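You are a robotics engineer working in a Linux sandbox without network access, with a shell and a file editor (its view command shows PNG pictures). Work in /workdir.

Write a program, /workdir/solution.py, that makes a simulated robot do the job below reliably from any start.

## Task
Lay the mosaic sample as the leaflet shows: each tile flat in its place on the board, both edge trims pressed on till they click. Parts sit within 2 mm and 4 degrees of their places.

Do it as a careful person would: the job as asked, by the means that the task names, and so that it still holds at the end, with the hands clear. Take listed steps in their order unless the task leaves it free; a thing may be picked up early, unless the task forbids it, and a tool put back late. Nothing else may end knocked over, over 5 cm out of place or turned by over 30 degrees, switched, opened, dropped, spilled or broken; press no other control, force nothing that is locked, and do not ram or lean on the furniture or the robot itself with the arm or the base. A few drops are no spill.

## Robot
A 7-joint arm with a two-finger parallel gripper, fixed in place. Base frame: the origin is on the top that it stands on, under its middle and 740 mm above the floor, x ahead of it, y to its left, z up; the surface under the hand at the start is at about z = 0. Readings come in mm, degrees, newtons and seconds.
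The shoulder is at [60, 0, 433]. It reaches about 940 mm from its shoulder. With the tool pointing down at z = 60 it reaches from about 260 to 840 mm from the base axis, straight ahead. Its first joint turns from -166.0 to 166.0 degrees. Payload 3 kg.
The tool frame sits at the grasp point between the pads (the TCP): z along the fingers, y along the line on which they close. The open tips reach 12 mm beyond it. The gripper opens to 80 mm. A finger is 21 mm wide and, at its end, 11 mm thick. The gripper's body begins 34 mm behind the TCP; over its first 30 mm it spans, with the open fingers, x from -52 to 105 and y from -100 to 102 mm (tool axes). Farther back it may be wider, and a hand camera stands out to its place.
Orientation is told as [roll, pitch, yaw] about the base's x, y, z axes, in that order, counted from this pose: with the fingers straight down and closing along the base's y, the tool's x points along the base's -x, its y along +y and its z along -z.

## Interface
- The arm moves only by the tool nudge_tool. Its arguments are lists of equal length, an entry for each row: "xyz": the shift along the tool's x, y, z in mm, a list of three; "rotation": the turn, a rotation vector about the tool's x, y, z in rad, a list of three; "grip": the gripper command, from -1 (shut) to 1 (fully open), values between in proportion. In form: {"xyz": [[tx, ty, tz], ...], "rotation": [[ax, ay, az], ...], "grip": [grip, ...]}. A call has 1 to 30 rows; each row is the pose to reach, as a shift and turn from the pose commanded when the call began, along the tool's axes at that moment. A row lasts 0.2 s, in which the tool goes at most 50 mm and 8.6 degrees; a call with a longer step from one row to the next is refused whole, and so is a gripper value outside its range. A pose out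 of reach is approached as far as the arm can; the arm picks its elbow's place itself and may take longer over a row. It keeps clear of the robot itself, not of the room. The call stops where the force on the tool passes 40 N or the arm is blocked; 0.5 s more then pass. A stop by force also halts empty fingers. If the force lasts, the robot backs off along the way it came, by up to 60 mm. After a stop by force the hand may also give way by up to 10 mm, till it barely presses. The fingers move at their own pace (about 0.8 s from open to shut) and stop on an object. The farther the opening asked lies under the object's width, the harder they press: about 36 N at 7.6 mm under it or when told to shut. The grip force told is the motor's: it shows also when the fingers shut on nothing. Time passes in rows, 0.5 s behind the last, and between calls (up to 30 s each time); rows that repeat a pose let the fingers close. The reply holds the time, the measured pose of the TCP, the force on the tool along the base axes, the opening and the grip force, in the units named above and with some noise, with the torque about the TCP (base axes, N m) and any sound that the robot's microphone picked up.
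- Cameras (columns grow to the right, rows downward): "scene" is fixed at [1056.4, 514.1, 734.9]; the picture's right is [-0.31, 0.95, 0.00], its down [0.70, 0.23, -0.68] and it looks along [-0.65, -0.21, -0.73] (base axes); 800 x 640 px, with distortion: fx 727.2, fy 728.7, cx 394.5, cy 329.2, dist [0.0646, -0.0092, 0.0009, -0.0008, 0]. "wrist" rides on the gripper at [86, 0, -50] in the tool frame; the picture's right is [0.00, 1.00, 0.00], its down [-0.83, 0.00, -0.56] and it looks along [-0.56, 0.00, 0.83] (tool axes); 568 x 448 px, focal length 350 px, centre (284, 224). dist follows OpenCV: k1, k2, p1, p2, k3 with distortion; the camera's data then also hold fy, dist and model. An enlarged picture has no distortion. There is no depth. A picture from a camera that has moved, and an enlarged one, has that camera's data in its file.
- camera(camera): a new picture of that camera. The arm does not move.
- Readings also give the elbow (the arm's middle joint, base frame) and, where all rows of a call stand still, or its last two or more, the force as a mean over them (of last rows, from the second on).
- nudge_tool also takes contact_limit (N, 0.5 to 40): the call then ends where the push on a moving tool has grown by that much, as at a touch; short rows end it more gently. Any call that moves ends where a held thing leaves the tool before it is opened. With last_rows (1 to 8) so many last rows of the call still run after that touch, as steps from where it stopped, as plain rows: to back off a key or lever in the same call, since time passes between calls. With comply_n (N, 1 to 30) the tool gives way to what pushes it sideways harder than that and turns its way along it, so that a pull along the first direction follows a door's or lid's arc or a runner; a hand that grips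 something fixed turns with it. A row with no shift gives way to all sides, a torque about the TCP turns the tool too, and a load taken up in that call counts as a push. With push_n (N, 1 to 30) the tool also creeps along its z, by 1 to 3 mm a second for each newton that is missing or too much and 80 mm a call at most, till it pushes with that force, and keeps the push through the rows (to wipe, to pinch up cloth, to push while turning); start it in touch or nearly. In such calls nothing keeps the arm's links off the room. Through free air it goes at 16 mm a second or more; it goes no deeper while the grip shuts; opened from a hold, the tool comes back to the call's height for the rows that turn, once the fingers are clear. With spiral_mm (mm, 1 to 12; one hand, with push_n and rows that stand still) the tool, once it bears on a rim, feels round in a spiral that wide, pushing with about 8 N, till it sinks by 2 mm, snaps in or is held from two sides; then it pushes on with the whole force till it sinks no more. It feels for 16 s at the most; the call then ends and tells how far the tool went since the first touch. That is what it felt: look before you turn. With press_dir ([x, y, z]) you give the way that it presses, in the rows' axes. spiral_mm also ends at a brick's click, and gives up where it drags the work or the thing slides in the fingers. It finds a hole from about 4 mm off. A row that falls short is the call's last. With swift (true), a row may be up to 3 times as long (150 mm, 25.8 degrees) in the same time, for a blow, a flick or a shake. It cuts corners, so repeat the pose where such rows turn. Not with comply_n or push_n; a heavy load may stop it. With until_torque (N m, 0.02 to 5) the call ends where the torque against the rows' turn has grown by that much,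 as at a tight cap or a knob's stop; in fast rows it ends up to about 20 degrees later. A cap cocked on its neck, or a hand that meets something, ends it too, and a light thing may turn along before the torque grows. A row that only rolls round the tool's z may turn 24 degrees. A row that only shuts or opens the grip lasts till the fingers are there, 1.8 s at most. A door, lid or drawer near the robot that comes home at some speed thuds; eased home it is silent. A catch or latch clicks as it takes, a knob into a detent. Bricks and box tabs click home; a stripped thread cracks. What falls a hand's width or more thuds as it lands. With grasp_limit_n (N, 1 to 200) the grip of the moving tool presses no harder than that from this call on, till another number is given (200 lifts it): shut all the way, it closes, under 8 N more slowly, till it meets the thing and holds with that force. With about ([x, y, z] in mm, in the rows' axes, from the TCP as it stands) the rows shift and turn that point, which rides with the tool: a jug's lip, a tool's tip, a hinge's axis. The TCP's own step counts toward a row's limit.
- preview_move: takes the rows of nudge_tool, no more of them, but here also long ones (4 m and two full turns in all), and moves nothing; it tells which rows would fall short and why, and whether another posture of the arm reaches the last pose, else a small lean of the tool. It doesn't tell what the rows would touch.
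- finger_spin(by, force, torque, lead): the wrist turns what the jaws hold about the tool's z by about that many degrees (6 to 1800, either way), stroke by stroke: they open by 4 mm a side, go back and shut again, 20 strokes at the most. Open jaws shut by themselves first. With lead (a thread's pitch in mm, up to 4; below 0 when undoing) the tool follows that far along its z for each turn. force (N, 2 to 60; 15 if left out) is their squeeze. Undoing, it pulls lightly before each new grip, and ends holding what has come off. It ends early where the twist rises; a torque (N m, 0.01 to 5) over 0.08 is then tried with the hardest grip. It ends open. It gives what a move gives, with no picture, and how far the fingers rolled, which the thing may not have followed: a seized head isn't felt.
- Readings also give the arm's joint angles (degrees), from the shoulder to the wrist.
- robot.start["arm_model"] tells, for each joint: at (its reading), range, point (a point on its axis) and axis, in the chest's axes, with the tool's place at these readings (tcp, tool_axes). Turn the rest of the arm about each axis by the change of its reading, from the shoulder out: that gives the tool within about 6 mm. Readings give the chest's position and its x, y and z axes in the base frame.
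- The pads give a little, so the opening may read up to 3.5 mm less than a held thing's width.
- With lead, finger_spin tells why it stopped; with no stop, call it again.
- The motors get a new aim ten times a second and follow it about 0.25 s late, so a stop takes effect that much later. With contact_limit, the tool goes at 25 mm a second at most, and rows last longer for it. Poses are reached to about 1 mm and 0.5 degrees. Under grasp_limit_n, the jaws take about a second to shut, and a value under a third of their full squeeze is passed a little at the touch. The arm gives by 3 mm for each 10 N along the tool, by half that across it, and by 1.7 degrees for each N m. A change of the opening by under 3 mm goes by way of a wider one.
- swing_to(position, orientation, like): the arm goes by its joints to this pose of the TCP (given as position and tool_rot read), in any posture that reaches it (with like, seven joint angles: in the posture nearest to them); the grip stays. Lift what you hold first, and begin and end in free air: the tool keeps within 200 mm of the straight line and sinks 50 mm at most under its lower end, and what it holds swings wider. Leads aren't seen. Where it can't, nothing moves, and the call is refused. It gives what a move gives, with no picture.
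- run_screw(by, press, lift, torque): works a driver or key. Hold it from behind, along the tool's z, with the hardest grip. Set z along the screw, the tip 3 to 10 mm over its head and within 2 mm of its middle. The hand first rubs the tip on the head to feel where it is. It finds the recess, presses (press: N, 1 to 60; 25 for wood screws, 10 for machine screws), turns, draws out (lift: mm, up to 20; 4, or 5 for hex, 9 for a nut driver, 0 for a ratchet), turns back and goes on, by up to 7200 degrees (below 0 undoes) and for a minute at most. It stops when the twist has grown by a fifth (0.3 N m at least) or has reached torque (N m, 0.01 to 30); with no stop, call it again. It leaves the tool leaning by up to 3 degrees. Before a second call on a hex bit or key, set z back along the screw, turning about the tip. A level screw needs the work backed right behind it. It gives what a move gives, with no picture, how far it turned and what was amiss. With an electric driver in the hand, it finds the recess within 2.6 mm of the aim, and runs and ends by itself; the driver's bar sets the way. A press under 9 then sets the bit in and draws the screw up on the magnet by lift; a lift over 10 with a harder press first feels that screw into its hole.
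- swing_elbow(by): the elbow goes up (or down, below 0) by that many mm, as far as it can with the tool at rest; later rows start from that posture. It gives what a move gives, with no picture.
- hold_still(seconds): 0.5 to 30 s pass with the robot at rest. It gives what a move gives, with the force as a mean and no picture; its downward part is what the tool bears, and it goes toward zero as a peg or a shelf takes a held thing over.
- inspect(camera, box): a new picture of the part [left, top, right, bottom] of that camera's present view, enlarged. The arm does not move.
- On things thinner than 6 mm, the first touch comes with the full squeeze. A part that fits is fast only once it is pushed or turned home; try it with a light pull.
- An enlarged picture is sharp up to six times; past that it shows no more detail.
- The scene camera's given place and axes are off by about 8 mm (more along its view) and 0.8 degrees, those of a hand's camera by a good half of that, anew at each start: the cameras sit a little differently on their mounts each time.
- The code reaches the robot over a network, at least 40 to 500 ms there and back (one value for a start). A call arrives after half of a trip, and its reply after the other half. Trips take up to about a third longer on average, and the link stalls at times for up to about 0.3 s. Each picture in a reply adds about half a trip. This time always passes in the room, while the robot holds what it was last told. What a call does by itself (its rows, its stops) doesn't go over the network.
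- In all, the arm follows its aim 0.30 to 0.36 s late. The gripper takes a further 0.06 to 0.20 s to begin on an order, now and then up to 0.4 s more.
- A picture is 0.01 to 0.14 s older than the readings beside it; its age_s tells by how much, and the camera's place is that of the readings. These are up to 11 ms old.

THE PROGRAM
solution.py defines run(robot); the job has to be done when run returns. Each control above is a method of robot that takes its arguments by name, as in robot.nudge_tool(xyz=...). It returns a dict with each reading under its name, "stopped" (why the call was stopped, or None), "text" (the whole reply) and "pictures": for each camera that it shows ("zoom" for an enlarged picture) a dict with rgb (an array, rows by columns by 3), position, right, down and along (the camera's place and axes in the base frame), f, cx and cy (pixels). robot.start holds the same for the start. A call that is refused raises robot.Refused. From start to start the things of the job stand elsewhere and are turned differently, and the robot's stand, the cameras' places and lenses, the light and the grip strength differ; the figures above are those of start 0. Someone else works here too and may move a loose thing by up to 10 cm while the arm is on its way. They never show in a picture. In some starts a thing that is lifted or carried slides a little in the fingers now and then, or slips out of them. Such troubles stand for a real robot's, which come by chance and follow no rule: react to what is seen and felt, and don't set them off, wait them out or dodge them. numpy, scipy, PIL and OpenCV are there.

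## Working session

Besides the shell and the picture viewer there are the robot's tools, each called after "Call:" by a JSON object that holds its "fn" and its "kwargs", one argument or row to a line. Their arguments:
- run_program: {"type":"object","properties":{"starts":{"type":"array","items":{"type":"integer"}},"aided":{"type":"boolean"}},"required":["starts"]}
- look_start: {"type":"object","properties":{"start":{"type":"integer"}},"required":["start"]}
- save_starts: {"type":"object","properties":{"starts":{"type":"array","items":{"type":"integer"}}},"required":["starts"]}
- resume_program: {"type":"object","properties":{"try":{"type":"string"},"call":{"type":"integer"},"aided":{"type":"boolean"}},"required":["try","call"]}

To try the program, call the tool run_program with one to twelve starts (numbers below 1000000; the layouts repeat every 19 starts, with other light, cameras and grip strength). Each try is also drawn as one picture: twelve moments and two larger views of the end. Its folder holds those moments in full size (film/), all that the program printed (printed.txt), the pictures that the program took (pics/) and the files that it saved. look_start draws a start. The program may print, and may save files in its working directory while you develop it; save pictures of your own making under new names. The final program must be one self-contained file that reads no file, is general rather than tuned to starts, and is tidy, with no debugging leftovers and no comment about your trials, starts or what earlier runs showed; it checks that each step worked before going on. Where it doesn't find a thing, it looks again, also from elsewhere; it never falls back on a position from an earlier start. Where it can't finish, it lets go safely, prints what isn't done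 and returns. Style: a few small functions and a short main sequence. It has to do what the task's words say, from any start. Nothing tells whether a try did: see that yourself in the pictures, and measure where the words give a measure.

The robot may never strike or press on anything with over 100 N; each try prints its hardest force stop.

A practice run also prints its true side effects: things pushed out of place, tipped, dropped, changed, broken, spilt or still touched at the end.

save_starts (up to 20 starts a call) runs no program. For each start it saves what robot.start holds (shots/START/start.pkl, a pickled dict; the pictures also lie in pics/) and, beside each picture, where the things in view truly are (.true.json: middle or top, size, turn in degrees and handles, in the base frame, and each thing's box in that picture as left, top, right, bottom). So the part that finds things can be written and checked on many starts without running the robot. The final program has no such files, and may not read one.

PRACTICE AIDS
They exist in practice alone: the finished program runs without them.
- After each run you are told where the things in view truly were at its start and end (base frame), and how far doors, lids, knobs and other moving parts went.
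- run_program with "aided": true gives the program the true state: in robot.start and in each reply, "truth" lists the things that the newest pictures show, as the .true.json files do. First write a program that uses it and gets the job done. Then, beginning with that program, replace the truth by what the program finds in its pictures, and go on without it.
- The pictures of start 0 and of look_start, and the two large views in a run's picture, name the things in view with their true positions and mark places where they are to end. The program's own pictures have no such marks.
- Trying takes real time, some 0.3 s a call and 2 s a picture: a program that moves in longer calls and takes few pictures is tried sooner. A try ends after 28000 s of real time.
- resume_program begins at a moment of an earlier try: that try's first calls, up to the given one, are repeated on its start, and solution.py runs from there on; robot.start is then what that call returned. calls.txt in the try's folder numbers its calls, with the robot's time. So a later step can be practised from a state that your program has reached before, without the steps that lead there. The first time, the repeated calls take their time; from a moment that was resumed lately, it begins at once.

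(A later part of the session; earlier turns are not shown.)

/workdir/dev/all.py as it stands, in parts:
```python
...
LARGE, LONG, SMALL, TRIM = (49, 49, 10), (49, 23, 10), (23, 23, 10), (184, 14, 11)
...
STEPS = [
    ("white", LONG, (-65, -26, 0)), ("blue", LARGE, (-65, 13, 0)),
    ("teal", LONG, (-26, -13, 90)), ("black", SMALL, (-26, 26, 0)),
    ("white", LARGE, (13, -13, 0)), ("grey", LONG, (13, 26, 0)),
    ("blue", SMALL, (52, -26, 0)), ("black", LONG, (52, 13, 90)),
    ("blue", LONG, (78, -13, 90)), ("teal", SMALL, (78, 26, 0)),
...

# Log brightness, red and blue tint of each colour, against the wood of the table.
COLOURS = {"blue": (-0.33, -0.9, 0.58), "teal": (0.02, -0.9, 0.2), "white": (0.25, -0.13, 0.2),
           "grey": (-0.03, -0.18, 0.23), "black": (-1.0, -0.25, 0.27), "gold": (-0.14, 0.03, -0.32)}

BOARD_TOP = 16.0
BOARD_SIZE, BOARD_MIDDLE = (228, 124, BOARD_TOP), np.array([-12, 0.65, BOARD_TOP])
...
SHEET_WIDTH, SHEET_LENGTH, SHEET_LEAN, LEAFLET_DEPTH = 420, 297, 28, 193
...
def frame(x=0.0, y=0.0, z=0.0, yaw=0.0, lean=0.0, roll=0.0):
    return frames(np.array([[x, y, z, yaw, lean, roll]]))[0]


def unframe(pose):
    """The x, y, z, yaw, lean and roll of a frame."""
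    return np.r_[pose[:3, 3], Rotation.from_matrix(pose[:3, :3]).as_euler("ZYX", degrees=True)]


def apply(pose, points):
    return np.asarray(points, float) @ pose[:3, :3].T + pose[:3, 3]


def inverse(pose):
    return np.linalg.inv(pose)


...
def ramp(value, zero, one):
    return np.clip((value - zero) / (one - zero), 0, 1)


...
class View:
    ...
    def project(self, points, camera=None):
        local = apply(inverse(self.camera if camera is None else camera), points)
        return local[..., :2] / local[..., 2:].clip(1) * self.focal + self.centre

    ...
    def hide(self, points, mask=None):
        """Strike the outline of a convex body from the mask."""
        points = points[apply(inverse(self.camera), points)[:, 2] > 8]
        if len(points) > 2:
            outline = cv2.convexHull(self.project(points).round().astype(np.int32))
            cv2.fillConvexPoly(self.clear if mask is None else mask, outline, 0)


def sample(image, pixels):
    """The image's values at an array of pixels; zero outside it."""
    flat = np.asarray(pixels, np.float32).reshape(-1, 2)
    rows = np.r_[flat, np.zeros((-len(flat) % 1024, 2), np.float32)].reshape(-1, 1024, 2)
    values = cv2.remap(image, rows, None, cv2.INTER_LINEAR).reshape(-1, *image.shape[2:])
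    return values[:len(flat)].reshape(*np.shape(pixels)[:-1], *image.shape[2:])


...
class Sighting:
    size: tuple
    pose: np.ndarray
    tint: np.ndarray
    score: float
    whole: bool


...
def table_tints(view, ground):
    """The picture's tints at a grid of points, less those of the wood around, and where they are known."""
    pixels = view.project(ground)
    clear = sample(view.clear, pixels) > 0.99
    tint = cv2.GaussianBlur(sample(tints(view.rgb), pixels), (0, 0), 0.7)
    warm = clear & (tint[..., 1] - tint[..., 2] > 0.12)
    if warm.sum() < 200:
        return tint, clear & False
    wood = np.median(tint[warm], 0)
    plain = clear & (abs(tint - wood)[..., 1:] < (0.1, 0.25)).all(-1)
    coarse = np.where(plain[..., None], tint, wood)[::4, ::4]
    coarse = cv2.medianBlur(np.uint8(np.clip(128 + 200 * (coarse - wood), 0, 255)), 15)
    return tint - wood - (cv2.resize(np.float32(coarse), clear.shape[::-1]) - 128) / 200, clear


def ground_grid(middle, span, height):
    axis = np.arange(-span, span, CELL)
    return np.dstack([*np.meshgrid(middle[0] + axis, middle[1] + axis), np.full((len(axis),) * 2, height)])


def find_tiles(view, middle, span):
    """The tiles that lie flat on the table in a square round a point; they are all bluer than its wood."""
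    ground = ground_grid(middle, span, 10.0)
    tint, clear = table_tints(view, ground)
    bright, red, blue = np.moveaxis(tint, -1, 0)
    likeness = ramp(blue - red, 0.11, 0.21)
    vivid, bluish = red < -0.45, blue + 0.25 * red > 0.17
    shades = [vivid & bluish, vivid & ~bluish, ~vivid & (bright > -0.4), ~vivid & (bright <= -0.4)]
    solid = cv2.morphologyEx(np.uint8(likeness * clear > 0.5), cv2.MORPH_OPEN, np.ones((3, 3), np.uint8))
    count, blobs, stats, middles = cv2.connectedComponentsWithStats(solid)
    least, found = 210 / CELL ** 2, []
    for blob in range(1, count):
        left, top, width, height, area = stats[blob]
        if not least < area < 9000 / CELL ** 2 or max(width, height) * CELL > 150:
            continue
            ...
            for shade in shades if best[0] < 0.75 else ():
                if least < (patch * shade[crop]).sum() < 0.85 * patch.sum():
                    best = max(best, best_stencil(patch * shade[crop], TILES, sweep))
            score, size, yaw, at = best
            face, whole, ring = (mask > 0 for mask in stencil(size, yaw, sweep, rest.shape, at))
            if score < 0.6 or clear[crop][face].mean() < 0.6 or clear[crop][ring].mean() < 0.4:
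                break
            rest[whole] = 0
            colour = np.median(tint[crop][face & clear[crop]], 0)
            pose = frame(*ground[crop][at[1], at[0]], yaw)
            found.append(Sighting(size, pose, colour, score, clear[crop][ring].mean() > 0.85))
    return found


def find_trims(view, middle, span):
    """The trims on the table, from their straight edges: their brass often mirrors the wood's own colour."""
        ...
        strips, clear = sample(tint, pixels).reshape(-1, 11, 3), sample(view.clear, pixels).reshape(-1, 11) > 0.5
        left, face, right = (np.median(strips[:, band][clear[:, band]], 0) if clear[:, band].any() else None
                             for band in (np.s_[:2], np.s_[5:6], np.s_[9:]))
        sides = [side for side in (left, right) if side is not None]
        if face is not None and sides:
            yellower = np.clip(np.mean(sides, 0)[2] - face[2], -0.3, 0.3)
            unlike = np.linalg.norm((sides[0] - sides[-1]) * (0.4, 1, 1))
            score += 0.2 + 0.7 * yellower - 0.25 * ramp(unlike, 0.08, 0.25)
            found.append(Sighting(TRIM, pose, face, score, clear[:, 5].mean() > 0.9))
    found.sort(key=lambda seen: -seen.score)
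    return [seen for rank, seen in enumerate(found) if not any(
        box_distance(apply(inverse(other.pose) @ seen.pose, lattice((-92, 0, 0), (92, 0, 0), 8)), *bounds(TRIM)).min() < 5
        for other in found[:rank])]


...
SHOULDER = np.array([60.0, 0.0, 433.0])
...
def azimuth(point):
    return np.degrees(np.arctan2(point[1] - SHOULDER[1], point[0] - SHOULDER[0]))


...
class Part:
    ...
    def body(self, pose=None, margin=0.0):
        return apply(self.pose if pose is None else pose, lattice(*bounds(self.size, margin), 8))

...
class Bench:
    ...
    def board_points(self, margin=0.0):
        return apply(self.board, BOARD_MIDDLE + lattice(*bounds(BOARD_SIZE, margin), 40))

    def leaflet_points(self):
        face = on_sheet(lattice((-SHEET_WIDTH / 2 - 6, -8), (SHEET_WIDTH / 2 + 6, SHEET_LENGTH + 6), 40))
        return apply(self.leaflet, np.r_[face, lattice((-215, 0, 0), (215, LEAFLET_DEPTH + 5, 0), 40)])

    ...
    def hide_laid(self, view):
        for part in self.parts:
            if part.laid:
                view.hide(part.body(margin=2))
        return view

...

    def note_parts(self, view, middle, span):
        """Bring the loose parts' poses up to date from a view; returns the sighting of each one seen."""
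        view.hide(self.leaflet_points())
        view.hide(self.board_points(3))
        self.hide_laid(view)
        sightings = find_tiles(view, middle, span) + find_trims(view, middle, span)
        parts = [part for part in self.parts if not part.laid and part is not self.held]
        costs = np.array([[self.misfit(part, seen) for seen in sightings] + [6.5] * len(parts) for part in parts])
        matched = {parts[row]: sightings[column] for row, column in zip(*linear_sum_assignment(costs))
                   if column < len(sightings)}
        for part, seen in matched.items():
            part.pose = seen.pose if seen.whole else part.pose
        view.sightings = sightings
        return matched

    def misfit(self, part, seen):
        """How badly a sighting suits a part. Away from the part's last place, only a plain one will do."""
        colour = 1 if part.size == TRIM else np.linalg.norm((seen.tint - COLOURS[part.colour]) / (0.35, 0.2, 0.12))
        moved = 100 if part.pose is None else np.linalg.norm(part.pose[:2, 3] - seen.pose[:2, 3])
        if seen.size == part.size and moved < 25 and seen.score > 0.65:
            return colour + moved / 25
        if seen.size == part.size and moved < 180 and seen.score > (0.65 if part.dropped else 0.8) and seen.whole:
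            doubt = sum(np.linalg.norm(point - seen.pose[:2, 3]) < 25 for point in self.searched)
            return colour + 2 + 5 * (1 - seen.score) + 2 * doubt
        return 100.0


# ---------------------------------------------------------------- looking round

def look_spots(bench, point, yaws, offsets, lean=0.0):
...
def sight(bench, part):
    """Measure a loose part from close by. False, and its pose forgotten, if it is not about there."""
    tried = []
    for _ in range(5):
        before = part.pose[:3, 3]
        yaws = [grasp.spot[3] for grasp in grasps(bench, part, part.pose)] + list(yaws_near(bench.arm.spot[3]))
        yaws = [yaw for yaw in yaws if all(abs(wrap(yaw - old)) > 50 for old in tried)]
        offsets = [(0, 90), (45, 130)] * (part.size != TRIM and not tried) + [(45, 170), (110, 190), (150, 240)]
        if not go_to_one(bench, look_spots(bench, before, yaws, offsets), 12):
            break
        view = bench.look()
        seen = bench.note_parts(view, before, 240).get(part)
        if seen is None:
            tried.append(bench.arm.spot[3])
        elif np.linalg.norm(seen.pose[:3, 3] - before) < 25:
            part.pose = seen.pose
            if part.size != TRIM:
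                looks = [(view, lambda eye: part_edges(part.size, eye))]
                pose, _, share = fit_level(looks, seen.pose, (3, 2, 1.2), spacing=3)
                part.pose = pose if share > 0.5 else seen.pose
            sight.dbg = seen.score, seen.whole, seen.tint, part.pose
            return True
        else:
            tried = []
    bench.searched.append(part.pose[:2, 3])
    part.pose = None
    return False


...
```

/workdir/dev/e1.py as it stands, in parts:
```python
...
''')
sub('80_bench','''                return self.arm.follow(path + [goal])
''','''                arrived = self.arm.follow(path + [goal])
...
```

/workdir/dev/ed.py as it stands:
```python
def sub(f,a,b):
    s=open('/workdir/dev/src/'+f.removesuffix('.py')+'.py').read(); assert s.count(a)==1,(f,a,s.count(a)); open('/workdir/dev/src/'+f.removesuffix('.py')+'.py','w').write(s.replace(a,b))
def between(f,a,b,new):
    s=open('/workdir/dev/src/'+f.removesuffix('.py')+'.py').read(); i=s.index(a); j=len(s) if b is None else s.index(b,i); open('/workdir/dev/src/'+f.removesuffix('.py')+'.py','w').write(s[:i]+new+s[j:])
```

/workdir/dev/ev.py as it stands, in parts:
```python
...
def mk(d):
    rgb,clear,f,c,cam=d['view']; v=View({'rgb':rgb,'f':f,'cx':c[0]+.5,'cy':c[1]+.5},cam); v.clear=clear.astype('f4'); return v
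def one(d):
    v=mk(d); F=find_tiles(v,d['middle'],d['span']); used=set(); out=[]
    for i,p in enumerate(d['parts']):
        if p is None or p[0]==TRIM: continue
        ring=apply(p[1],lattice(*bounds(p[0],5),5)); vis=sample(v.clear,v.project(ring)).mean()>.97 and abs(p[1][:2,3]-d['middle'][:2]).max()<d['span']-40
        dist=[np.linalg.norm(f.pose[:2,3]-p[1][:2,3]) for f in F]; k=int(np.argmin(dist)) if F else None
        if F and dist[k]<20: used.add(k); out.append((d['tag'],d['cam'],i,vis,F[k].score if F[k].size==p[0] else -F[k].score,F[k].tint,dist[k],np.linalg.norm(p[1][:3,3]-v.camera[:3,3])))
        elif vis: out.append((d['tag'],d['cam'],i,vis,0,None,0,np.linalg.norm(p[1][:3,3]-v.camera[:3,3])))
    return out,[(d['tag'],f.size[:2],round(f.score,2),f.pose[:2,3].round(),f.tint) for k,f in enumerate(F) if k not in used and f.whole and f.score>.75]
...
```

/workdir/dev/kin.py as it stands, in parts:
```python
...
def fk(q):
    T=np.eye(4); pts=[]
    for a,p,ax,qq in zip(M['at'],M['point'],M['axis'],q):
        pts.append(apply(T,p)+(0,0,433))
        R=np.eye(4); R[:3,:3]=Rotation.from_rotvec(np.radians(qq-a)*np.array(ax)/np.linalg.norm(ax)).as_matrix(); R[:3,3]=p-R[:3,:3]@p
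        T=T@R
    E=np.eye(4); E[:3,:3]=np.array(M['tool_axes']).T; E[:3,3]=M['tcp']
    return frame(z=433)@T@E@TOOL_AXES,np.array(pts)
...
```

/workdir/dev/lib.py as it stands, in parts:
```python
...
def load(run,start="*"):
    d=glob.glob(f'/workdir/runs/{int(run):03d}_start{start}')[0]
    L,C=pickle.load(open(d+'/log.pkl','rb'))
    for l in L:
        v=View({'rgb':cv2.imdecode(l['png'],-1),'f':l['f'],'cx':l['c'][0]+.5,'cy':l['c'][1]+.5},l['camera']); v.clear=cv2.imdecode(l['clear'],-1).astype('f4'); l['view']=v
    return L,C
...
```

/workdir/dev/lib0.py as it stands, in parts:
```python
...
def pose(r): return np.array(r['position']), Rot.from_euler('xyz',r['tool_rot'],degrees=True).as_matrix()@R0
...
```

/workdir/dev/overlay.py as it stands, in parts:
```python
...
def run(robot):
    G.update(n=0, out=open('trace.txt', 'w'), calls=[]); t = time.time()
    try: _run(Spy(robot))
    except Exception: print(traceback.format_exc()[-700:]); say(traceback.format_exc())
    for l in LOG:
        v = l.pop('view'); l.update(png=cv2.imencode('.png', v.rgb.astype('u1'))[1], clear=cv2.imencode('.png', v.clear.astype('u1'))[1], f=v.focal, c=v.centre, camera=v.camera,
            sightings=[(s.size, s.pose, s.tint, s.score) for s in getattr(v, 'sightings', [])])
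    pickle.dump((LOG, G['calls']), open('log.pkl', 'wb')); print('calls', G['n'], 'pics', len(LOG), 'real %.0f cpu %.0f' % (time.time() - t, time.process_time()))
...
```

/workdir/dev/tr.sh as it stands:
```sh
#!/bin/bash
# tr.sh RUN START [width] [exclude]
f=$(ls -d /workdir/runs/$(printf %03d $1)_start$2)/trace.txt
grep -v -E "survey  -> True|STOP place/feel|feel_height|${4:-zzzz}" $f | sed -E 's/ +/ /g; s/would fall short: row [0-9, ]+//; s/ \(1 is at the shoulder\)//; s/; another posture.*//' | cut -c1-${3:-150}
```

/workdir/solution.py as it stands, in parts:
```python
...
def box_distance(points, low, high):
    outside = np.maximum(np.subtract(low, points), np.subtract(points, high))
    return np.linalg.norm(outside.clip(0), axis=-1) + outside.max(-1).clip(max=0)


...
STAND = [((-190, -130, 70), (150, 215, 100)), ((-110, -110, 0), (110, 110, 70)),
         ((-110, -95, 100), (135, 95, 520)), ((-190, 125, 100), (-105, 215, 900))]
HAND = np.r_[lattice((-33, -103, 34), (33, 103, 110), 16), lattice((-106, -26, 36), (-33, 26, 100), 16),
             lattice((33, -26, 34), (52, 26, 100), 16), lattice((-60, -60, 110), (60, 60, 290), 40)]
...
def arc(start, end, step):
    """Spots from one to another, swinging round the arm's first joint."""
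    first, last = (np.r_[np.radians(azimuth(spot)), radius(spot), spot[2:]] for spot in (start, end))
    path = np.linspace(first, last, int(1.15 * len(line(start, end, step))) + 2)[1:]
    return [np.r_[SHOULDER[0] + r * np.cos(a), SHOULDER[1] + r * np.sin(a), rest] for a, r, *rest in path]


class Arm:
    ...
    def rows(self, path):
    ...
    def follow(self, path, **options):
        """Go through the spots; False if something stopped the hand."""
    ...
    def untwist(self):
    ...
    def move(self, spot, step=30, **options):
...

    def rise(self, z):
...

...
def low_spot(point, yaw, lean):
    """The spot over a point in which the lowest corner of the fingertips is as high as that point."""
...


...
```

View /workdir/v/a.png

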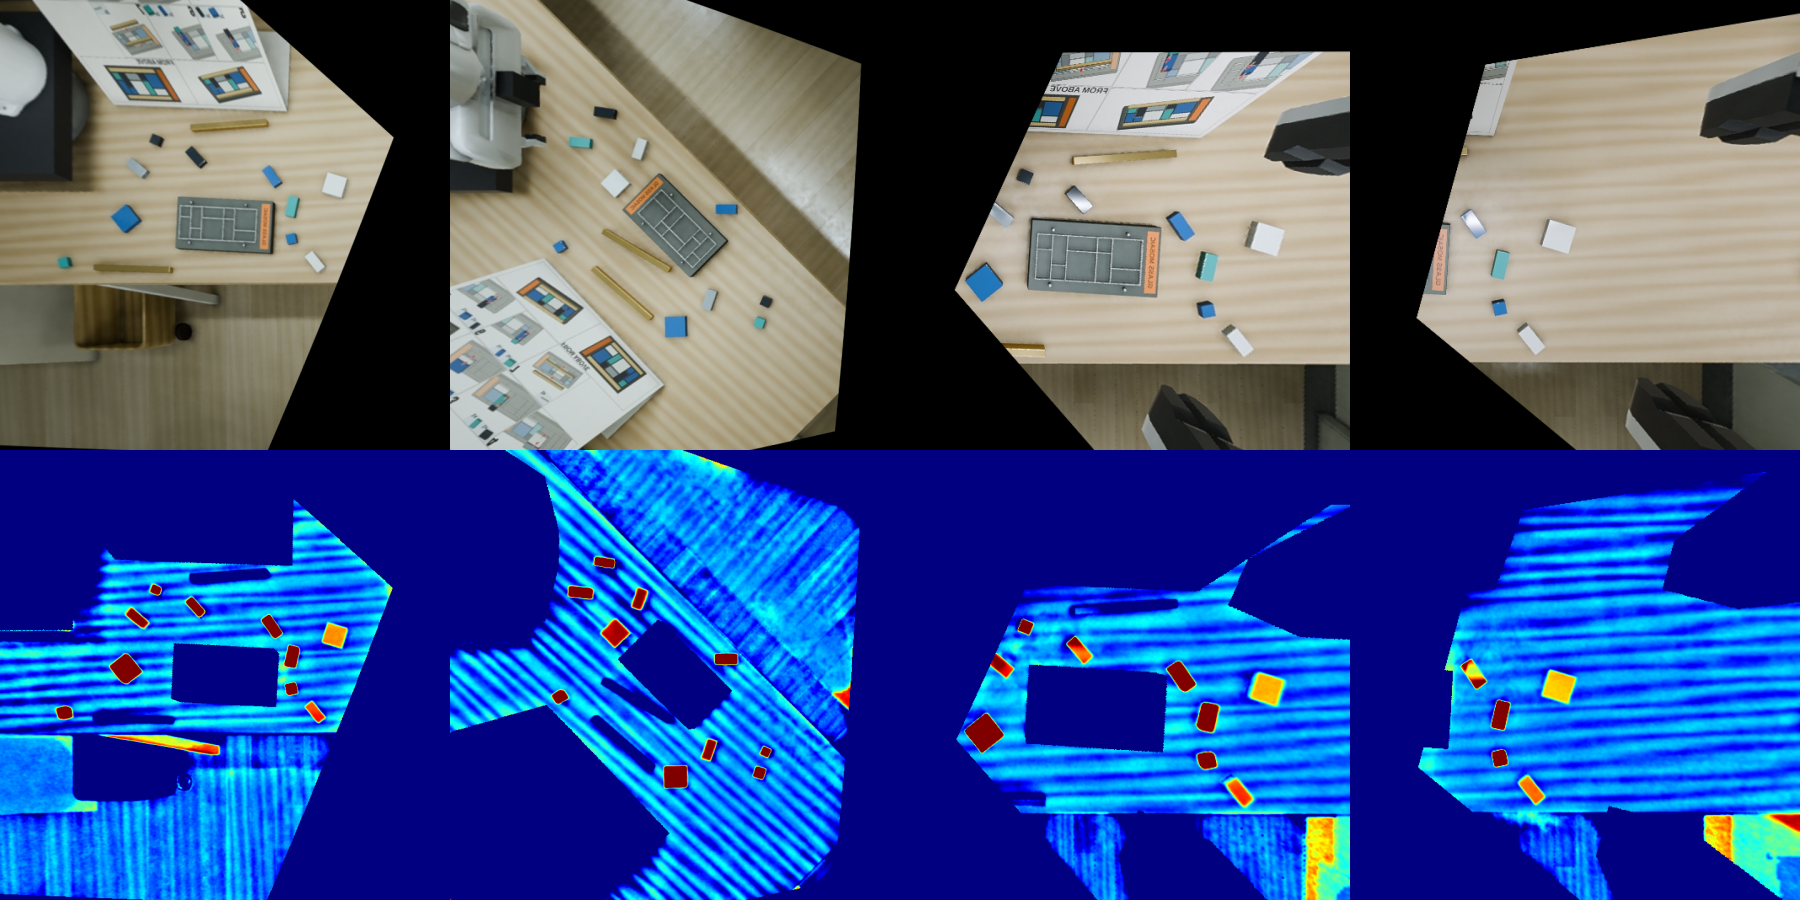

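```bash
cd /workdir/dev; python3 - <<'E'
from ed import *
sub('60_parts','''    warm = clear & (tint[..., 1] - tint[..., 2] > 0.12)
    if warm.sum() < 200:
        return tint, clear & False
    wood = np.median(tint[warm], 0)
''','''    if clear.sum() < 400:
        return tint, clear & False
    warmth = tint[..., 1] - tint[..., 2]
    wood = np.median(tint[clear & (warmth >= min(0.12, np.median(warmth[clear])))], 0)
''')
sub('60_parts','''    likeness = ramp(blue - red, 0.11, 0.21)
''','''    grain = np.median(abs(blue - red)[clear]) if clear.any() else 0
    level = cv2.dilate(blue - red, np.ones((5, 5), np.uint8)).clip(np.clip(7 * grain, 0.18, 0.27))
    likeness = ramp((blue - red) / level, 0.4, 0.72)
''')
E
python3 - <<'E'
from ev import *
O,X=pickle.load(open('ev.pkl','rb'))
D={d['tag']:d for d in pickle.load(open('ds_scene.pkl','rb'))+pickle.load(open('ds_wrist.pkl','rb'))}
R=[]
for o in O:
    if o[2]==4 and o[4]>.6:
        d=D[o[0]]; t,c=table_tints(mk(d),ground_grid(d['middle'],d['span'],10.)); R.append((np.median(abs(t[...,2]-t[...,1])[c]),o[5][2]-o[5][1]))
R=np.array(sorted(R,key=lambda r:r[1])); print(R[:12].T.round(3)); print(np.percentile(R[:,1]/R[:,0],[0,5,50,95]),np.percentile(R[:,0],[0,5,50,95]))
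for c in COLOURS:
    t=np.array([o[5] for o in O if o[2]<10 and STEPS[o[2]][0]==c and o[4]>.6])
    if len(t): print(c,np.percentile(t[:,0]/(t[:,2]-t[:,1]),[0,1,5,50,95,99,100]))
E
python3 ev.py
```

```text
[[0.03 0.02 0.03 0.05 0.04 0.04 0.03 0.02 0.03 0.04 0.02 0.02]
 [0.18 0.19 0.23 0.24 0.25 0.26 0.26 0.27 0.28 0.28 0.28 0.29]]
[ 4.51  5.14  9.93 13.11] [0.02 0.02 0.04 0.07]
blue [-0.54 -0.38 -0.28 -0.22 -0.15 -0.11  0.31]
teal [-0.21 -0.07 -0.01  0.04  0.13  0.19  0.27]
white [0.47 0.48 0.56 0.79 0.93 1.02 1.08]
grey [-0.35 -0.23 -0.04  0.07  0.21  0.28  0.43]
black [-3.51 -3.22 -2.84 -2.03 -1.43 -0.67  0.5 ]
scene
  white  (49, 23) n55 missed 0 wrongsize 0 <.8: 0  p10 0.98 med 0.99
  blue   (49, 49) n57 missed 0 wrongsize 0 <.8: 0  p10 0.98 med 0.99
  teal   (49, 23) n53 missed 0 wrongsize 0 <.8: 0  p10 0.96 med 0.98
  black  (23, 23) n59 missed 0 wrongsize 0 <.8: 1  p10 0.84 med 0.91
  white  (49, 49) n57 missed 0 wrongsize 0 <.8: 0  p10 0.98 med 0.99
  grey   (49, 23) n59 missed 0 wrongsize 0 <.8: 0  p10 0.98 med 0.99
  blue   (23, 23) n58 missed 0 wrongsize 0 <.8: 0  p10 0.95 med 0.98
  black  (49, 23) n56 missed 0 wrongsize 0 <.8: 4  p10 0.81 med 0.88
  blue   (49, 23) n59 missed 0 wrongsize 0 <.8: 0  p10 0.97 med 0.99
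  teal   (23, 23) n59 missed 0 wrongsize 0 <.8: 0  p10 0.97 med 0.99
survey
  white  (49, 23) n8 missed 0 wrongsize 0 <.8: 0  p10 0.99 med 1.00
  blue   (49, 49) n10 missed 0 wrongsize 0 <.8: 0  p10 0.99 med 1.00
  teal   (49, 23) n7 missed 0 wrongsize 0 <.8: 0  p10 0.98 med 0.99
  black  (23, 23) n10 missed 0 wrongsize 0 <.8: 1  p10 0.80 med 0.88
  white  (49, 49) n6 missed 0 wrongsize 0 <.8: 0  p10 0.99 med 0.99
  grey   (49, 23) n8 missed 0 wrongsize 0 <.8: 0  p10 0.99 med 0.99
  blue   (23, 23) n6 missed 0 wrongsize 0 <.8: 0  p10 0.96 med 0.99
  black  (49, 23) n5 missed 0 wrongsize 0 <.8: 0  p10 0.92 med 0.94
  blue   (49, 23) n8 missed 0 wrongsize 0 <.8: 0  p10 0.93 med 0.99
  teal   (23, 23) n5 missed 0 wrongsize 0 <.8: 0  p10 0.98 med 0.99
sight
  white  (49, 23) n17 missed 0 wrongsize 0 <.8: 0  p10 0.99 med 1.00
  blue   (49, 49) n31 missed 0 wrongsize 0 <.8: 0  p10 0.99 med 1.00
  teal   (49, 23) n14 missed 0 wrongsize 0 <.8: 0  p10 0.97 med 0.99
  black  (23, 23) n18 missed 0 wrongsize 0 <.8: 0  p10 0.93 med 0.99
  white  (49, 49) n17 missed 0 wrongsize 0 <.8: 0  p10 0.99 med 1.00
  grey   (49, 23) n35 missed 0 wrongsize 0 <.8: 0  p10 0.99 med 1.00
  blue   (23, 23) n19 missed 0 wrongsize 0 <.8: 0  p10 0.98 med 1.00
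  black  (49, 23) n38 missed 0 wrongsize 0 <.8: 0  p10 0.96 med 0.97
  blue   (49, 23) n28 missed 0 wrongsize 0 <.8: 0  p10 0.98 med 0.99
  teal   (23, 23) n37 missed 0 wrongsize 0 <.8: 0  p10 0.99 med 1.00
extras 29 >.8 20
```

```bash
cd /workdir/dev; python3 - <<'E'
from ed import *
sub('60_parts','''    level = cv2.dilate(blue - red, np.ones((5, 5), np.uint8)).clip(np.clip(7 * grain, 0.18, 0.27))
    likeness = ramp((blue - red) / level, 0.4, 0.72)
''','''    level = cv2.dilate(cv2.blur(blue - red, (3, 3)), np.ones((5, 5), np.uint8))
    likeness = ramp((blue - red) / level.clip(np.clip(7 * grain, 0.2, 0.3)), 0.36, 0.64)
''')
sub('60_parts','''            colour = np.median(tint[crop][face & clear[crop]], 0)
''','''            colour = np.median(tint[crop][face & clear[crop]], 0)
            colour[0] = np.clip(colour[0] / max(colour[2] - colour[1], 0.1), -1.3, 1)
''')
sub('10_kit','''# Log brightness, red and blue tint of each colour, against the wood of the table.
COLOURS = {"blue": (-0.33, -0.9, 0.58), "teal": (0.02, -0.9, 0.2), "white": (0.25, -0.13, 0.2),
           "grey": (-0.03, -0.18, 0.23), "black": (-1.0, -0.25, 0.27), "gold": (-0.14, 0.03, -0.32)}
''','''# The tiles against the wood of the table: brightness (as a share of the colour contrast), red and blue tint.
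COLOURS = {"blue": (-0.22, -0.93, 0.6), "teal": (0.04, -0.83, 0.21), "white": (0.76, -0.13, 0.21),
           "grey": (0.07, -0.19, 0.25), "black": (-1.3, -0.23, 0.26)}
''')
between('80_bench','    def note_parts(',None,'''    def note_parts(self, view, middle, span):
        """Bring the loose parts' poses up to date from a view; returns the sighting of each one seen."""
        view.hide(self.leaflet_points())
        view.hide(self.board_points(3))
        self.hide_laid(view)
        sightings = find_tiles(view, middle, span) + find_trims(view, middle, span)
        parts = [part for part in self.parts if not part.laid and part is not self.held]
        costs = []
        for part in parts:
            hidden = part.pose is not None and sample(view.clear, view.project(part.body())).mean() < 0.8
            costs.append([self.misfit(part, seen) for seen in sightings] + [4.5 if hidden else 6.5] * len(parts))
        matched = {parts[row]: sightings[column] for row, column in zip(*linear_sum_assignment(costs))
                   if column < len(sightings)}
        for part, seen in matched.items():
            part.pose = seen.pose if seen.whole else part.pose
        view.sightings = sightings
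        return matched

    def misfit(self, part, seen):
        """How badly a sighting suits a part. At its last place glare is forgiven; elsewhere it must be plain."""
        colour = 1 if part.size == TRIM else np.linalg.norm((seen.tint - COLOURS[part.colour]) / (0.25, 0.25, 0.12))
        moved = 100 if part.pose is None else np.linalg.norm(part.pose[:2, 3] - seen.pose[:2, 3])
        if seen.size == part.size and moved < 25 and seen.score > 0.65:
            return (colour if part.dropped else min(colour, 1.8)) + moved / 50
        if seen.size == part.size and moved < 180 and seen.score > (0.65 if part.dropped else 0.78) and seen.whole:
            doubt = sum(np.linalg.norm(point - seen.pose[:2, 3]) < 25 for point in self.searched)
            return colour + 2 + 5 * (1 - seen.score) + 2 * doubt
        return 100.0
''')
E
python3 ev.py | grep -v "missed 0 wrongsize 0 <.8: 0  p10 0.9[3-9]"; python3 - <<'E'
from ev import *
O,X=pickle.load(open('ev.pkl','rb'))
cost=lambda t,c: np.linalg.norm((t-COLOURS[c])/(.25,.25,.12))
for c in COLOURS:
    T=[o for o in O if o[2]<10 and STEPS[o[2]][0]==c and o[4]>.6]
    own=np.array([cost(o[5],c) for o in T]); oth=np.array([min(cost(o[5],k) for k in COLOURS if k!=c) for o in T])
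    print(c,len(T),'own',np.percentile(own,[50,95,99,100]),'wrong',[(o[0],o[5]) for o,a,b in zip(T,own,oth) if b<a+.5])
for x in X:
    if not x[0].startswith('15/1/'): print(x, '%.1f'%min(cost(x[4],k) for k in COLOURS))
E
```

```text
scene
  black  (23, 23) n59 missed 0 wrongsize 0 <.8: 0  p10 0.88 med 0.94
  black  (49, 23) n56 missed 0 wrongsize 0 <.8: 0  p10 0.86 med 0.92
survey
  black  (23, 23) n10 missed 0 wrongsize 0 <.8: 0  p10 0.85 med 0.91
  teal   (23, 23) n5 missed 0 wrongsize 0 <.8: 0  p10 1.00 med 1.00
sight
  white  (49, 23) n17 missed 0 wrongsize 0 <.8: 0  p10 1.00 med 1.00
  white  (49, 49) n17 missed 0 wrongsize 0 <.8: 0  p10 1.00 med 1.00
  teal   (23, 23) n37 missed 0 wrongsize 0 <.8: 0  p10 1.00 med 1.00
extras 35 >.8 21
blue 301 own [0.92 2.33 3.07 6.87] wrong [('s1', array([-0.24, -0.52,  0.46], dtype=float32)), ('s26', array([-0.11, -0.45,  0.48], dtype=float32)), ('s26', array([-0.15, -0.4 ,  0.45], dtype=float32)), ('s30', array([-0.19, -0.53,  0.45], dtype=float32)), ('s47', array([-0.22, -0.44,  0.45], dtype=float32)), ('13/2/156', array([-0.12, -0.38,  0.45], dtype=float32)), ('18/12/82', array([-0.23, -0.49,  0.46], dtype=float32)), ('18/15/48', array([ 0.87, -0.06,  0.12], dtype=float32))]
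teal 198 own [0.7  1.9  2.82 4.15] wrong [('s1', array([ 0.09, -0.55,  0.16], dtype=float32)), ('s6', array([-0.02, -1.8 ,  0.39], dtype=float32)), ('s16', array([ 0.09, -0.54,  0.18], dtype=float32)), ('s17', array([ 0.06, -0.51,  0.15], dtype=float32)), ('s26', array([ 0.09, -0.53,  0.18], dtype=float32)), ('s26', array([ 0.08, -0.51,  0.18], dtype=float32)), ('s30', array([ 0.05, -0.48,  0.14], dtype=float32)), ('s30', array([ 0.  , -0.53,  0.12], dtype=float32)), ('s35', array([-0.01, -1.77,  0.32], dtype=float32)), ('s44', array([ 0.04, -0.55,  0.14], dtype=float32)), ('s47', array([ 0.07, -0.53,  0.17], dtype=float32)), ('s47', array([ 0.09, -0.51,  0.18], dtype=float32)), ('s50', array([ 0.06, -0.5 ,  0.16], dtype=float32)), ('s53', array([ 0.04, -1.44,  0.35], dtype=float32)), ('13/1/38', array([ 0.14, -0.55,  0.2 ], dtype=float32)), ('15/1/36', array([ 0.19, -0.53,  0.2 ], dtype=float32)), ('15/2/91', array([ 0.15, -0.47,  0.19], dtype=float32)), ('15/2/143', array([ 0.27, -0.42,  0.19], dtype=float32)), ('18/15/42', array([ 0.03, -0.5 ,  0.15], dtype=float32)), ('18/15/48', array([-0.02, -0.51,  0.11], dtype=float32)), ('18/15/76', array([ 0.04, -0.55,  0.16], dtype=float32)), ('18/15/499', array([ 0.18, -0.51,  0.24], dtype=float32))]
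white 170 own [0.52 1.07 1.22 1.31] wrong [('15/7/216', array([ 0.47, -0.16,  0.27], dtype=float32))]
grey 115 own [0.37 0.92 1.58 1.7 ] wrong [('15/7/86', array([ 0.43, -0.19,  0.3 ], dtype=float32))]
black 209 own [0.38 0.97 2.52 7.31] wrong [('15/7/86', array([-0.66, -0.16,  0.26], dtype=float32)), ('18/12/128', array([-0.6 , -0.12,  0.14], dtype=float32)), ('18/15/42', array([ 0.5 , -0.08,  0.14], dtype=float32))]
('s0', (49, 23), 0.83, array([ 246., -260.]), array([-1.3 , -0.1 ,  0.07], dtype=float32)) 1.7
('s2', (23, 23), 0.8, array([1094., -282.]), array([ 0.01, -0.07,  0.12], dtype=float32)) 1.2
('s3', (49, 23), 0.81, array([ 204., -244.]), array([-1.3 , -0.1 ,  0.15], dtype=float32)) 1.1
('s4', (23, 23), 0.8, array([ 534., -458.]), array([-1.3 , -0.01,  0.17], dtype=float32)) 1.1
('s8', (49, 49), 0.77, array([ 200., -337.]), array([-1.3 , -0.12,  0.15], dtype=float32)) 1.0
('s8', (49, 23), 0.81, array([ 156., -346.]), array([-1.3 , -0.13,  0.14], dtype=float32)) 1.0
('s8', (23, 23), 0.82, array([  81., -178.]), array([-1.3 , -0.16,  0.24], dtype=float32)) 0.3
('s8', (23, 23), 0.8, array([  57., -190.]), array([-0.59, -0.18,  0.24], dtype=float32)) 2.6
('s13', (23, 23), 0.8, array([657.,  78.]), array([ 0.58, -0.1 ,  0.16], dtype=float32)) 0.8
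('s13', (23, 23), 0.78, array([676.,  60.]), array([ 0.5 , -0.11,  0.18], dtype=float32)) 1.1
('s19', (23, 23), 0.76, array([ 367., -264.]), array([-1.3 , -0.1 ,  0.12], dtype=float32)) 1.3
('s32', (23, 23), 0.83, array([ 25., 599.]), array([ 0.74, -0.04,  0.09], dtype=float32)) 1.1
('s46', (23, 23), 0.75, array([ 149., -356.]), array([-1.3 , -0.11,  0.12], dtype=float32)) 1.3
('s51', (23, 23), 0.75, array([-143.,  267.]), array([ 0.42, -0.06,  0.14], dtype=float32)) 1.5
('s57', (49, 23), 0.8, array([784., 798.]), array([-0.05, -0.11,  0.18], dtype=float32)) 0.8
('13/2/37', (49, 23), 0.78, array([1045., -338.]), array([ 0.53, -0.05,  0.12], dtype=float32)) 1.2
('13/2/153', (23, 23), 0.88, array([672., -26.]), array([-0.01, -0.32,  0.43], dtype=float32)) 1.7
('13/7/378', (23, 23), 0.86, array([626., 508.]), array([-0.21, -0.72,  0.58], dtype=float32)) 0.9
('18/12/43', (23, 23), 0.82, array([ 255., -199.]), array([-1.3 , -0.14,  0.14], dtype=float32)) 1.1
('18/15/42', (49, 23), 0.79, array([807., 496.]), array([-1.3 , -0.15,  0.01], dtype=float32)) 2.1
('18/15/48', (49, 23), 0.79, array([1116.,  435.]), array([-1.3 , -0.15,  0.11], dtype=float32)) 1.3
('18/15/233', (23, 23), 0.82, array([366., 119.]), array([-1.3 , -0.34,  0.37], dtype=float32)) 1.0
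('18/15/372', (23, 23), 0.81, array([570., 191.]), array([-0.21, -1.08,  0.59], dtype=float32)) 0.6
('18/15/615', (49, 23), 0.78, array([375., 494.]), array([ 0.73, -0.04,  0.09], dtype=float32)) 1.0
('18/2/112', (23, 23), 0.83, array([ 808., -245.]), array([ 0.11, -0.18,  0.24], dtype=float32)) 0.2
```

```bash
cd /workdir/dev; python3 - <<'E'
from ev import *
O,X=pickle.load(open('ev.pkl','rb'))
def f(t): c=max(t[2]-t[1],.1); return np.array([t[0],t[1]/c,np.log(c)])
M={}
for c in COLOURS:
    t=np.array([f(o[5]) for o in O if o[2]<10 and STEPS[o[2]][0]==c and o[4]>.6]); M[c]=np.median(t,0); print(c,M[c],t.std(0))
cost=lambda t,c: np.linalg.norm((f(t)-M[c])/(.22,.07,.35))
for c in COLOURS:
    T=[o for o in O if o[2]<10 and STEPS[o[2]][0]==c and o[4]>.6]
    own=np.array([cost(o[5],c) for o in T]); oth=np.array([min(cost(o[5],k) for k in COLOURS if k!=c) for o in T])
    print(c,len(T),'own',np.percentile(own,[50,95,99,100]),'margin',np.percentile(oth-own,[2,10]),'wrong',[(o[0],f(o[5])) for o,a,b in zip(T,own,oth) if b<a+.7])
print([(x[0],round(min(cost(x[4],k) for k in COLOURS),1)) for x in X if not x[0].startswith('15/1/')])
E
```

```text
blue [-0.22 -0.61  0.43] [0.08 0.05 0.24]
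teal [ 0.04 -0.79  0.03] [0.05 0.03 0.25]
white [ 0.79 -0.37 -1.08] [0.11 0.02 0.22]
grey [ 0.07 -0.43 -0.85] [0.1  0.02 0.16]
black [-1.3  -0.47 -0.73] [0.14 0.04 0.2 ]
blue 301 own [0.74 1.7  2.35 8.67] margin [0.66 1.46] wrong [('s26', array([-0.11, -0.48, -0.08], dtype=float32)), ('s26', array([-0.15, -0.47, -0.17], dtype=float32)), ('s47', array([-0.22, -0.5 , -0.12], dtype=float32)), ('13/2/156', array([-0.12, -0.46, -0.18], dtype=float32)), ('15/1/71', array([-0.06, -0.48,  0.05], dtype=float32)), ('18/1/76', array([-0.15, -0.48,  0.05], dtype=float32)), ('18/15/48', array([ 0.87, -0.35, -1.7 ], dtype=float32))]
teal 198 own [0.66 1.54 2.19 2.34] margin [1.48 1.83] wrong []
white 170 own [0.66 1.4  1.88 2.03] margin [0.74 1.82] wrong [('13/7/147', array([ 0.51, -0.38, -0.88], dtype=float32)), ('15/7/216', array([ 0.47, -0.37, -0.85], dtype=float32)), ('18/13/239', array([ 0.47, -0.43, -1.4 ], dtype=float32)), ('18/15/267', array([ 0.48, -0.4 , -1.24], dtype=float32))]
grey 115 own [0.48 1.09 1.91 2.03] margin [1.63 2.2 ] wrong [('15/7/86', array([ 0.43, -0.38, -0.72], dtype=float32))]
black 209 own [0.66 1.36 3.12 8.63] margin [3.95 4.89] wrong [('15/7/86', array([-0.66, -0.37, -0.87], dtype=float32)), ('18/12/128', array([-0.6 , -0.46, -1.35], dtype=float32)), ('18/15/42', array([ 0.5 , -0.36, -1.51], dtype=float32))]
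[('s0', np.float64(3.6)), ('s2', np.float64(2.4)), ('s3', np.float64(2.1)), ('s4', np.float64(6.2)), ('s8', np.float64(1.8)), ('s8', np.float64(1.6)), ('s8', np.float64(1.1)), ('s8', np.float64(3.0)), ('s13', np.float64(1.2)), ('s13', np.float64(1.4)), ('s19', np.float64(2.2)), ('s32', np.float64(3.1)), ('s46', np.float64(2.2)), ('s51', np.float64(2.4)), ('s57', np.float64(1.4)), ('13/2/37', np.float64(2.4)), ('13/2/153', np.float64(1.7)), ('13/7/378', np.float64(0.9)), ('18/12/43', np.float64(1.6)), ('18/15/42', np.float64(7.4)), ('18/15/48', np.float64(2.4)), ('18/15/233', np.float64(1.1)), ('18/15/372', np.float64(0.6)), ('18/15/615', np.float64(2.7)), ('18/2/112', np.float64(0.2))]
```

```bash
cd /workdir/dev; python3 - <<'E'
from ed import *
sub('60_parts','''            colour = np.median(tint[crop][face & clear[crop]], 0)
            colour[0] = np.clip(colour[0] / max(colour[2] - colour[1], 0.1), -1.3, 1)
''','''            colour = colour_of(*np.median(tint[crop][face & clear[crop]], 0))
''')
sub('60_parts','''def ground_grid(''','''def colour_of(bright, red, blue):
    """A tile's brightness and red tint as shares of its contrast with the wood, and that contrast's log."""
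    contrast = max(blue - red, 0.1)
    return np.array([np.clip(bright / contrast, -1.3, 1), red / contrast, np.log(contrast)])


def ground_grid(''')
sub('60_parts','    tint: np.ndarray\n','    colour: np.ndarray\n')
sub('60_parts','Sighting(TRIM, pose, face, score','Sighting(TRIM, pose, None, score')
between('10_kit',"# The tiles against the wood","BOARD_TOP =",'''# How the tiles look against the wood of the table, in the terms of colour_of().
COLOURS = {"blue": (-0.22, -0.58, 0.35), "teal": (0.04, -0.79, 0.03), "white": (0.75, -0.37, -1.08),
           "grey": (0.07, -0.43, -0.85), "black": (-1.3, -0.47, -0.73)}

''')
sub('80_bench',"(seen.tint - COLOURS[part.colour]) / (0.25, 0.25, 0.12)","(seen.colour - COLOURS[part.colour]) / (0.22, 0.07, 0.35)")
sub('85_look',"seen.whole, seen.tint,","seen.whole, seen.colour,")
E
sed -i 's/s\.tint, s\.score/s.colour, s.score/' overlay.py; sed -i 's/F\[k\]\.tint/F[k].colour/; s/f\.tint/f.colour/' ev.py
cat > elb.py <<'E'
from kin import *
import sys
for s in sys.argv[2:]:
    L,C=load(sys.argv[1],s); Lf=L[-1]['leaflet']; R=[]
    for n,tag,r in C:
        H,P=fk(np.array(r['joint angles'])); az=azimuth(H[:3,3])
        R.append((LEAFLET_DEPTH+30-apply(inverse(Lf),P[3])[1],(frame(yaw=-az)[:3,:3]@(P[3]-SHOULDER))[1],n,tag,H[:3,3].round(),np.round(r['joint angles'])))
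    print(s,'wall from shoulder %.0f'%(LEAFLET_DEPTH+30-apply(inverse(Lf),SHOULDER)[1]))
    for r in sorted(R,key=lambda r:r[0])[:3]: print('   %.0f off %.0f'%r[:2],*r[2:])
E
python3 elb.py 18 1 12 13 15 2; python3 - <<'E'
from kin import *
for j4 in (140,150,160,165,170,174):
    H,P=fk(np.array([0,15,0,j4,0,20,0.])); print(j4,np.linalg.norm(P[5]-SHOULDER).round(),P[[3,4,5,6]].round().tolist(),unframe(H).round())
E
```

```text
1 wall from shoulder 237
   217 off 63 274 pick [341.  -5.  14.] [ 18.  48. -23. 158. -38. -29. -36.]
   217 off 63 275 pick [342.  -5.  14.] [ 18.  48. -23. 158. -38. -29. -36.]
   221 off 56 272 go [342.  -5.  39.] [ 19.  42. -26. 160. -42. -26. -34.]
12 wall from shoulder 167
   157 off -24 35 survey/go [ 357. -154.  299.] [-18. -25. -10. 166.  -7.  38.   5.]
   166 off -3 1 find_fixtures [ 185. -398.  340.] [-71. -15.  -2. 150.  -1.  45. -72.]
   193 off 63 155 keep_record/go [ 463. -221.  200.] [ 15.  16. -41. 144.  24.  26.  54.]
13 wall from shoulder 147
   114 off 55 33 measure_leaflet/go [295. 205. 320.] [ 24. -34.  16. 168.  26.  47.  74.]
   115 off 55 34 measure_leaflet/go [295. 205. 320.] [ 24. -34.  16. 168.  26.  47.  75.]
   162 off 1 1 find_fixtures [393. 285. 338.] [ 40. -11.   1. 146.   0.  45.  40.]
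15 wall from shoulder 230
   187 off 2 67 survey/go [322. 156. 298.] [  30.  -31.    1.  171.    0.   40. -155.]
   201 off -138 323 find_dropped/fit_freely/go [360. 210. 119.] [ -20.   28.   40.  152.  -72.   19. -112.]
   207 off -128 324 find_dropped/fit_freely/go [240. 154. 120.] [ -21.   20.   36.  166. -103.   12.  -97.]
2 wall from shoulder 277
   226 off -129 46 survey/go [ 220. -228.  301.] [-26. -45. -38. 174. -34.  50. -87.]
   263 off 21 37 survey/go [456. -92. 299.] [-30. -12.  18. 154.   6.  38.  -4.]
   266 off 4 1 find_fixtures [429. 230. 340.] [ 28. -12.   4. 146.   1.  45.  31.]
140 400.0 [[222.0, 0.0, 717.0], [459.0, -0.0, 404.0], [459.0, -0.0, 404.0], [556.0, -0.0, 305.0]] [564.  -0. 205.   0.  -5.  -0.]
150 347.0 [[222.0, 0.0, 717.0], [401.0, -0.0, 367.0], [401.0, -0.0, 367.0], [479.0, -0.0, 253.0]] [470.  -0. 153.   0.   5.  -0.]
160 292.0 [[222.0, 0.0, 717.0], [337.0, -0.0, 342.0], [337.0, -0.0, 342.0], [394.0, -0.0, 215.0]] [369.  -0. 119.   0.  15.   0.]
165 264.0 [[222.0, 0.0, 717.0], [304.0, -0.0, 333.0], [304.0, -0.0, 333.0], [350.0, -0.0, 202.0]] [316.  -0. 108.   0.  20.   0.]
170 235.0 [[222.0, 0.0, 717.0], [270.0, -0.0, 327.0], [270.0, -0.0, 327.0], [305.0, -0.0, 193.0]] [262.  -0. 102.   0.  25.   0.]
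174 213.0 [[222.0, 0.0, 717.0], [243.0, -0.0, 325.0], [243.0, -0.0, 325.0], [268.0, -0.0, 188.0]] [220.  -0. 101.   0.  29.   0.]
```

```bash
cd /workdir/dev; ./tr.sh 18 1 130 | awk '/===== 6/,/===== 7/' | grep -v preview | head -30;  ./tr.sh 18 1 130 | awk '/===== 6/,/===== 7/' | grep preview | sed -E 's/.*\(row [0-9]+: //; s/;.*//' | sort | uniq -c; for s in 2 12 13 15; do grep -c "go .*False" ../runs/018_start$s/trace.txt; done
```

```text
 267 396 ===== 6 blue small tile [342.1 -5.2 10. 57. 0. 0. ]
 270 400 sight blue small tile -> True (1.00 True [-0.63 -1.01 0.56] [342.5 -4.7 10. 57.4 0. 0. ]) 
 276 414 pick blue small tile G[342.5 -4.7 14.5 72.4 0. ] o42.169132042006545 -> False 
 281 424 set_down -> None 
 284 427 sight blue small tile -> True (1.00 True [-0.36 -0.65 0.65] [ 361.4 -144.8 10. 72.4 0. 0. ]) 
 292 439 measure_hold -> True (0.39 0.45) 
 293 442 pick blue small tile G[ 361.4 -144.8 15.5 72.4 0. ] o37 -> True 
 296 445 board_in_place -> True ([0.02 0.04 0.24] [0.08 0.07 0.08] 0.92) 
 317 475 press_home blue small tile -> True ((0.20) ) 
 322 481 ===== 7 black long tile [274.6 -45.7 10. 135. 0. 0. ]
1
0
2
3
```

```bash
cd /workdir/dev; cat > p2.py <<'E'

import re
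def run(robot):
    arm = Arm(robot); arm.opening = 40; az = -26
    def at(r, z, rel, lean): return np.r_[SHOULDER[:2] + r * frame(yaw=az)[:2, 0], z, az + rel, lean]
    arm.rise(300); arm.follow(arc(arm.spot, at(400, 300, 45, 0), 30)); arm.untwist(); arm.move(at(400, 120, 45, 0))
    print(arm.reply['joint angles'])
    leans = (-24, -12, 0, 12, 24, 34, 42); print('    ', leans)
    R = list(range(300, 90, -10))
    for rel in (-100, -68, -45, -22, 0, 22, 45, 68, 90, 112, 135, 158, 180, 200):
        out = []
        for lean in leans:
            z = low_spot(np.array([0, 0, 2.5]), 0, lean)[2]
            path = [at(400, 60, rel, 0), at(350, z, rel, lean)] + [at(r, z, rel, lean) for r in R]
            s = robot.preview_move(**arm.rows(path)).get('would fall short')
            k = int(re.search(r'row (\d+)', s).group(1)) - 3 if s else len(R)
            why = '' if not s else 'b' if 'body' in s.split(';')[0] else 'j'
            room = [r for r in R if min(box_distance(apply(frame(*at(r, z, rel, lean)), HAND), *box).min() + 5 for box in STAND) > 6]
            out.append('%3d%1s/%3d' % (R[k - 1] if k > 0 else 999, why, min(room)))
        print('%4d' % rel, *out)
    print(robot.preview_move(**arm.rows([at(400, 60, 180, 0), at(108, 18, 180, -20)])))
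E
cat src/*.py p2.py > ../solution.py
```

```text
(no output)
```

Call:
{"fn": "run_program", "kwargs": {
  "starts": [18]
}}

```text
start 18: the program crashed; ended at 36 s after 89 calls; force stops 0; side effects: none; picture: runs/022_start18/film.png
truly, at the start (base frame, mm): sample board middle [438.0, -35.0, 11.0], turned 0.0 degrees; large mosaic tile middle [644.0, -90.0, 5.0], turned -85.0 degrees; long mosaic tile middle [253.0, -137.0, 5.0], turned 137.0 degrees; small mosaic tile middle [754.0, 137.0, 5.0], turned -41.0 degrees; long mosaic tile middle [275.0, -28.0, 5.0], turned -45.0 degrees; long mosaic tile middle [499.0, -149.0, 5.0], turned 116.0 degrees; large mosaic tile middle [360.0, 139.0, 5.0], turned 10.0 degrees; long mosaic tile middle [204.0, 23.0, 5.0], turned -61.0 degrees; small mosaic tile middle [157.0, -47.0, 5.0], turned 38.0 degrees; small mosaic tile middle [742.0, 83.0, 5.0], turned -58.0 degrees; long mosaic tile middle [850.0, 62.0, 5.0], turned -13.0 degrees; edge trim middle [529.0, 69.0, 6.0], turned -3.0 degrees; edge trim middle [507.0, 164.0, 6.0], turned -3.0 degrees; leaflet middle [428.0, 359.0, 133.0], turned 10.0 degrees
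truly, at the end (base frame, mm): sample board middle [438.0, -35.0, 11.0], turned 0.0 degrees; large mosaic tile middle [644.0, -90.0, 5.0], turned -85.0 degrees; small mosaic tile middle [754.0, 137.0, 5.0], turned -41.0 degrees; long mosaic tile middle [275.0, -28.0, 5.0], turned -45.0 degrees; long mosaic tile middle [499.0, -149.0, 5.0], turned 116.0 degrees; large mosaic tile middle [360.0, 139.0, 5.0], turned 10.0 degrees; long mosaic tile middle [204.0, 23.0, 5.0], turned -61.0 degrees; small mosaic tile middle [742.0, 83.0, 5.0], turned -58.0 degrees; long mosaic tile middle [850.0, 62.0, 5.0], turned -13.0 degrees; edge trim middle [529.0, 69.0, 6.0], turned -3.0 degrees; edge trim middle [507.0, 164.0, 6.0], turned -3.0 degrees
[-25.2, 20.4, -0.4, 153.3, 0.6, 6.2, -45.1]
     (-24, -12, 0, 12, 24, 34, 42)
-100 200b/210 220b/210 210b/220 220b/230 230b/240 240b/260 250b/260
 -68 220b/220 220b/220 220b/220 220b/220 220b/220 220b/220 220b/220
 -45 230b/240 220b/230 220b/230 210b/220 210b/220 210b/210 200b/210
 -22 230b/270 220b/230 200b/210 190b/200 180b/190 170b/170 170b/160
   0 270j/270 220b/240 210b/220 200b/220 170b/200 150b/170 130b/160
  22 220b/280 230b/250 220b/230 200b/220 180b/200 150b/170 130b/150
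  45 210b/250 220b/250 220b/230 200b/220 170b/200 140b/170 130b/160
  68 230b/240 220b/220 200b/210 190b/200 190b/190 180b/180 170b/180
  90 230b/240 230b/230 220b/230 210b/220 210b/210 200b/210 200b/210
 112 230b/220 220b/220 220b/220 220b/220 220b/220 220b/220 220b/220
 135 210b/220 210b/220 220b/230 230b/230 230b/240 240b/250 240b/250
Traceback (most recent call last):
  File "solution.py", line 1413, in run
    out.append('%3d%1s/%3d' % (R[k - 1] if k > 0 else 999, why, min(room)))
                                                                ~~~^^^^^^
ValueError: min() iterable argument is empty
```

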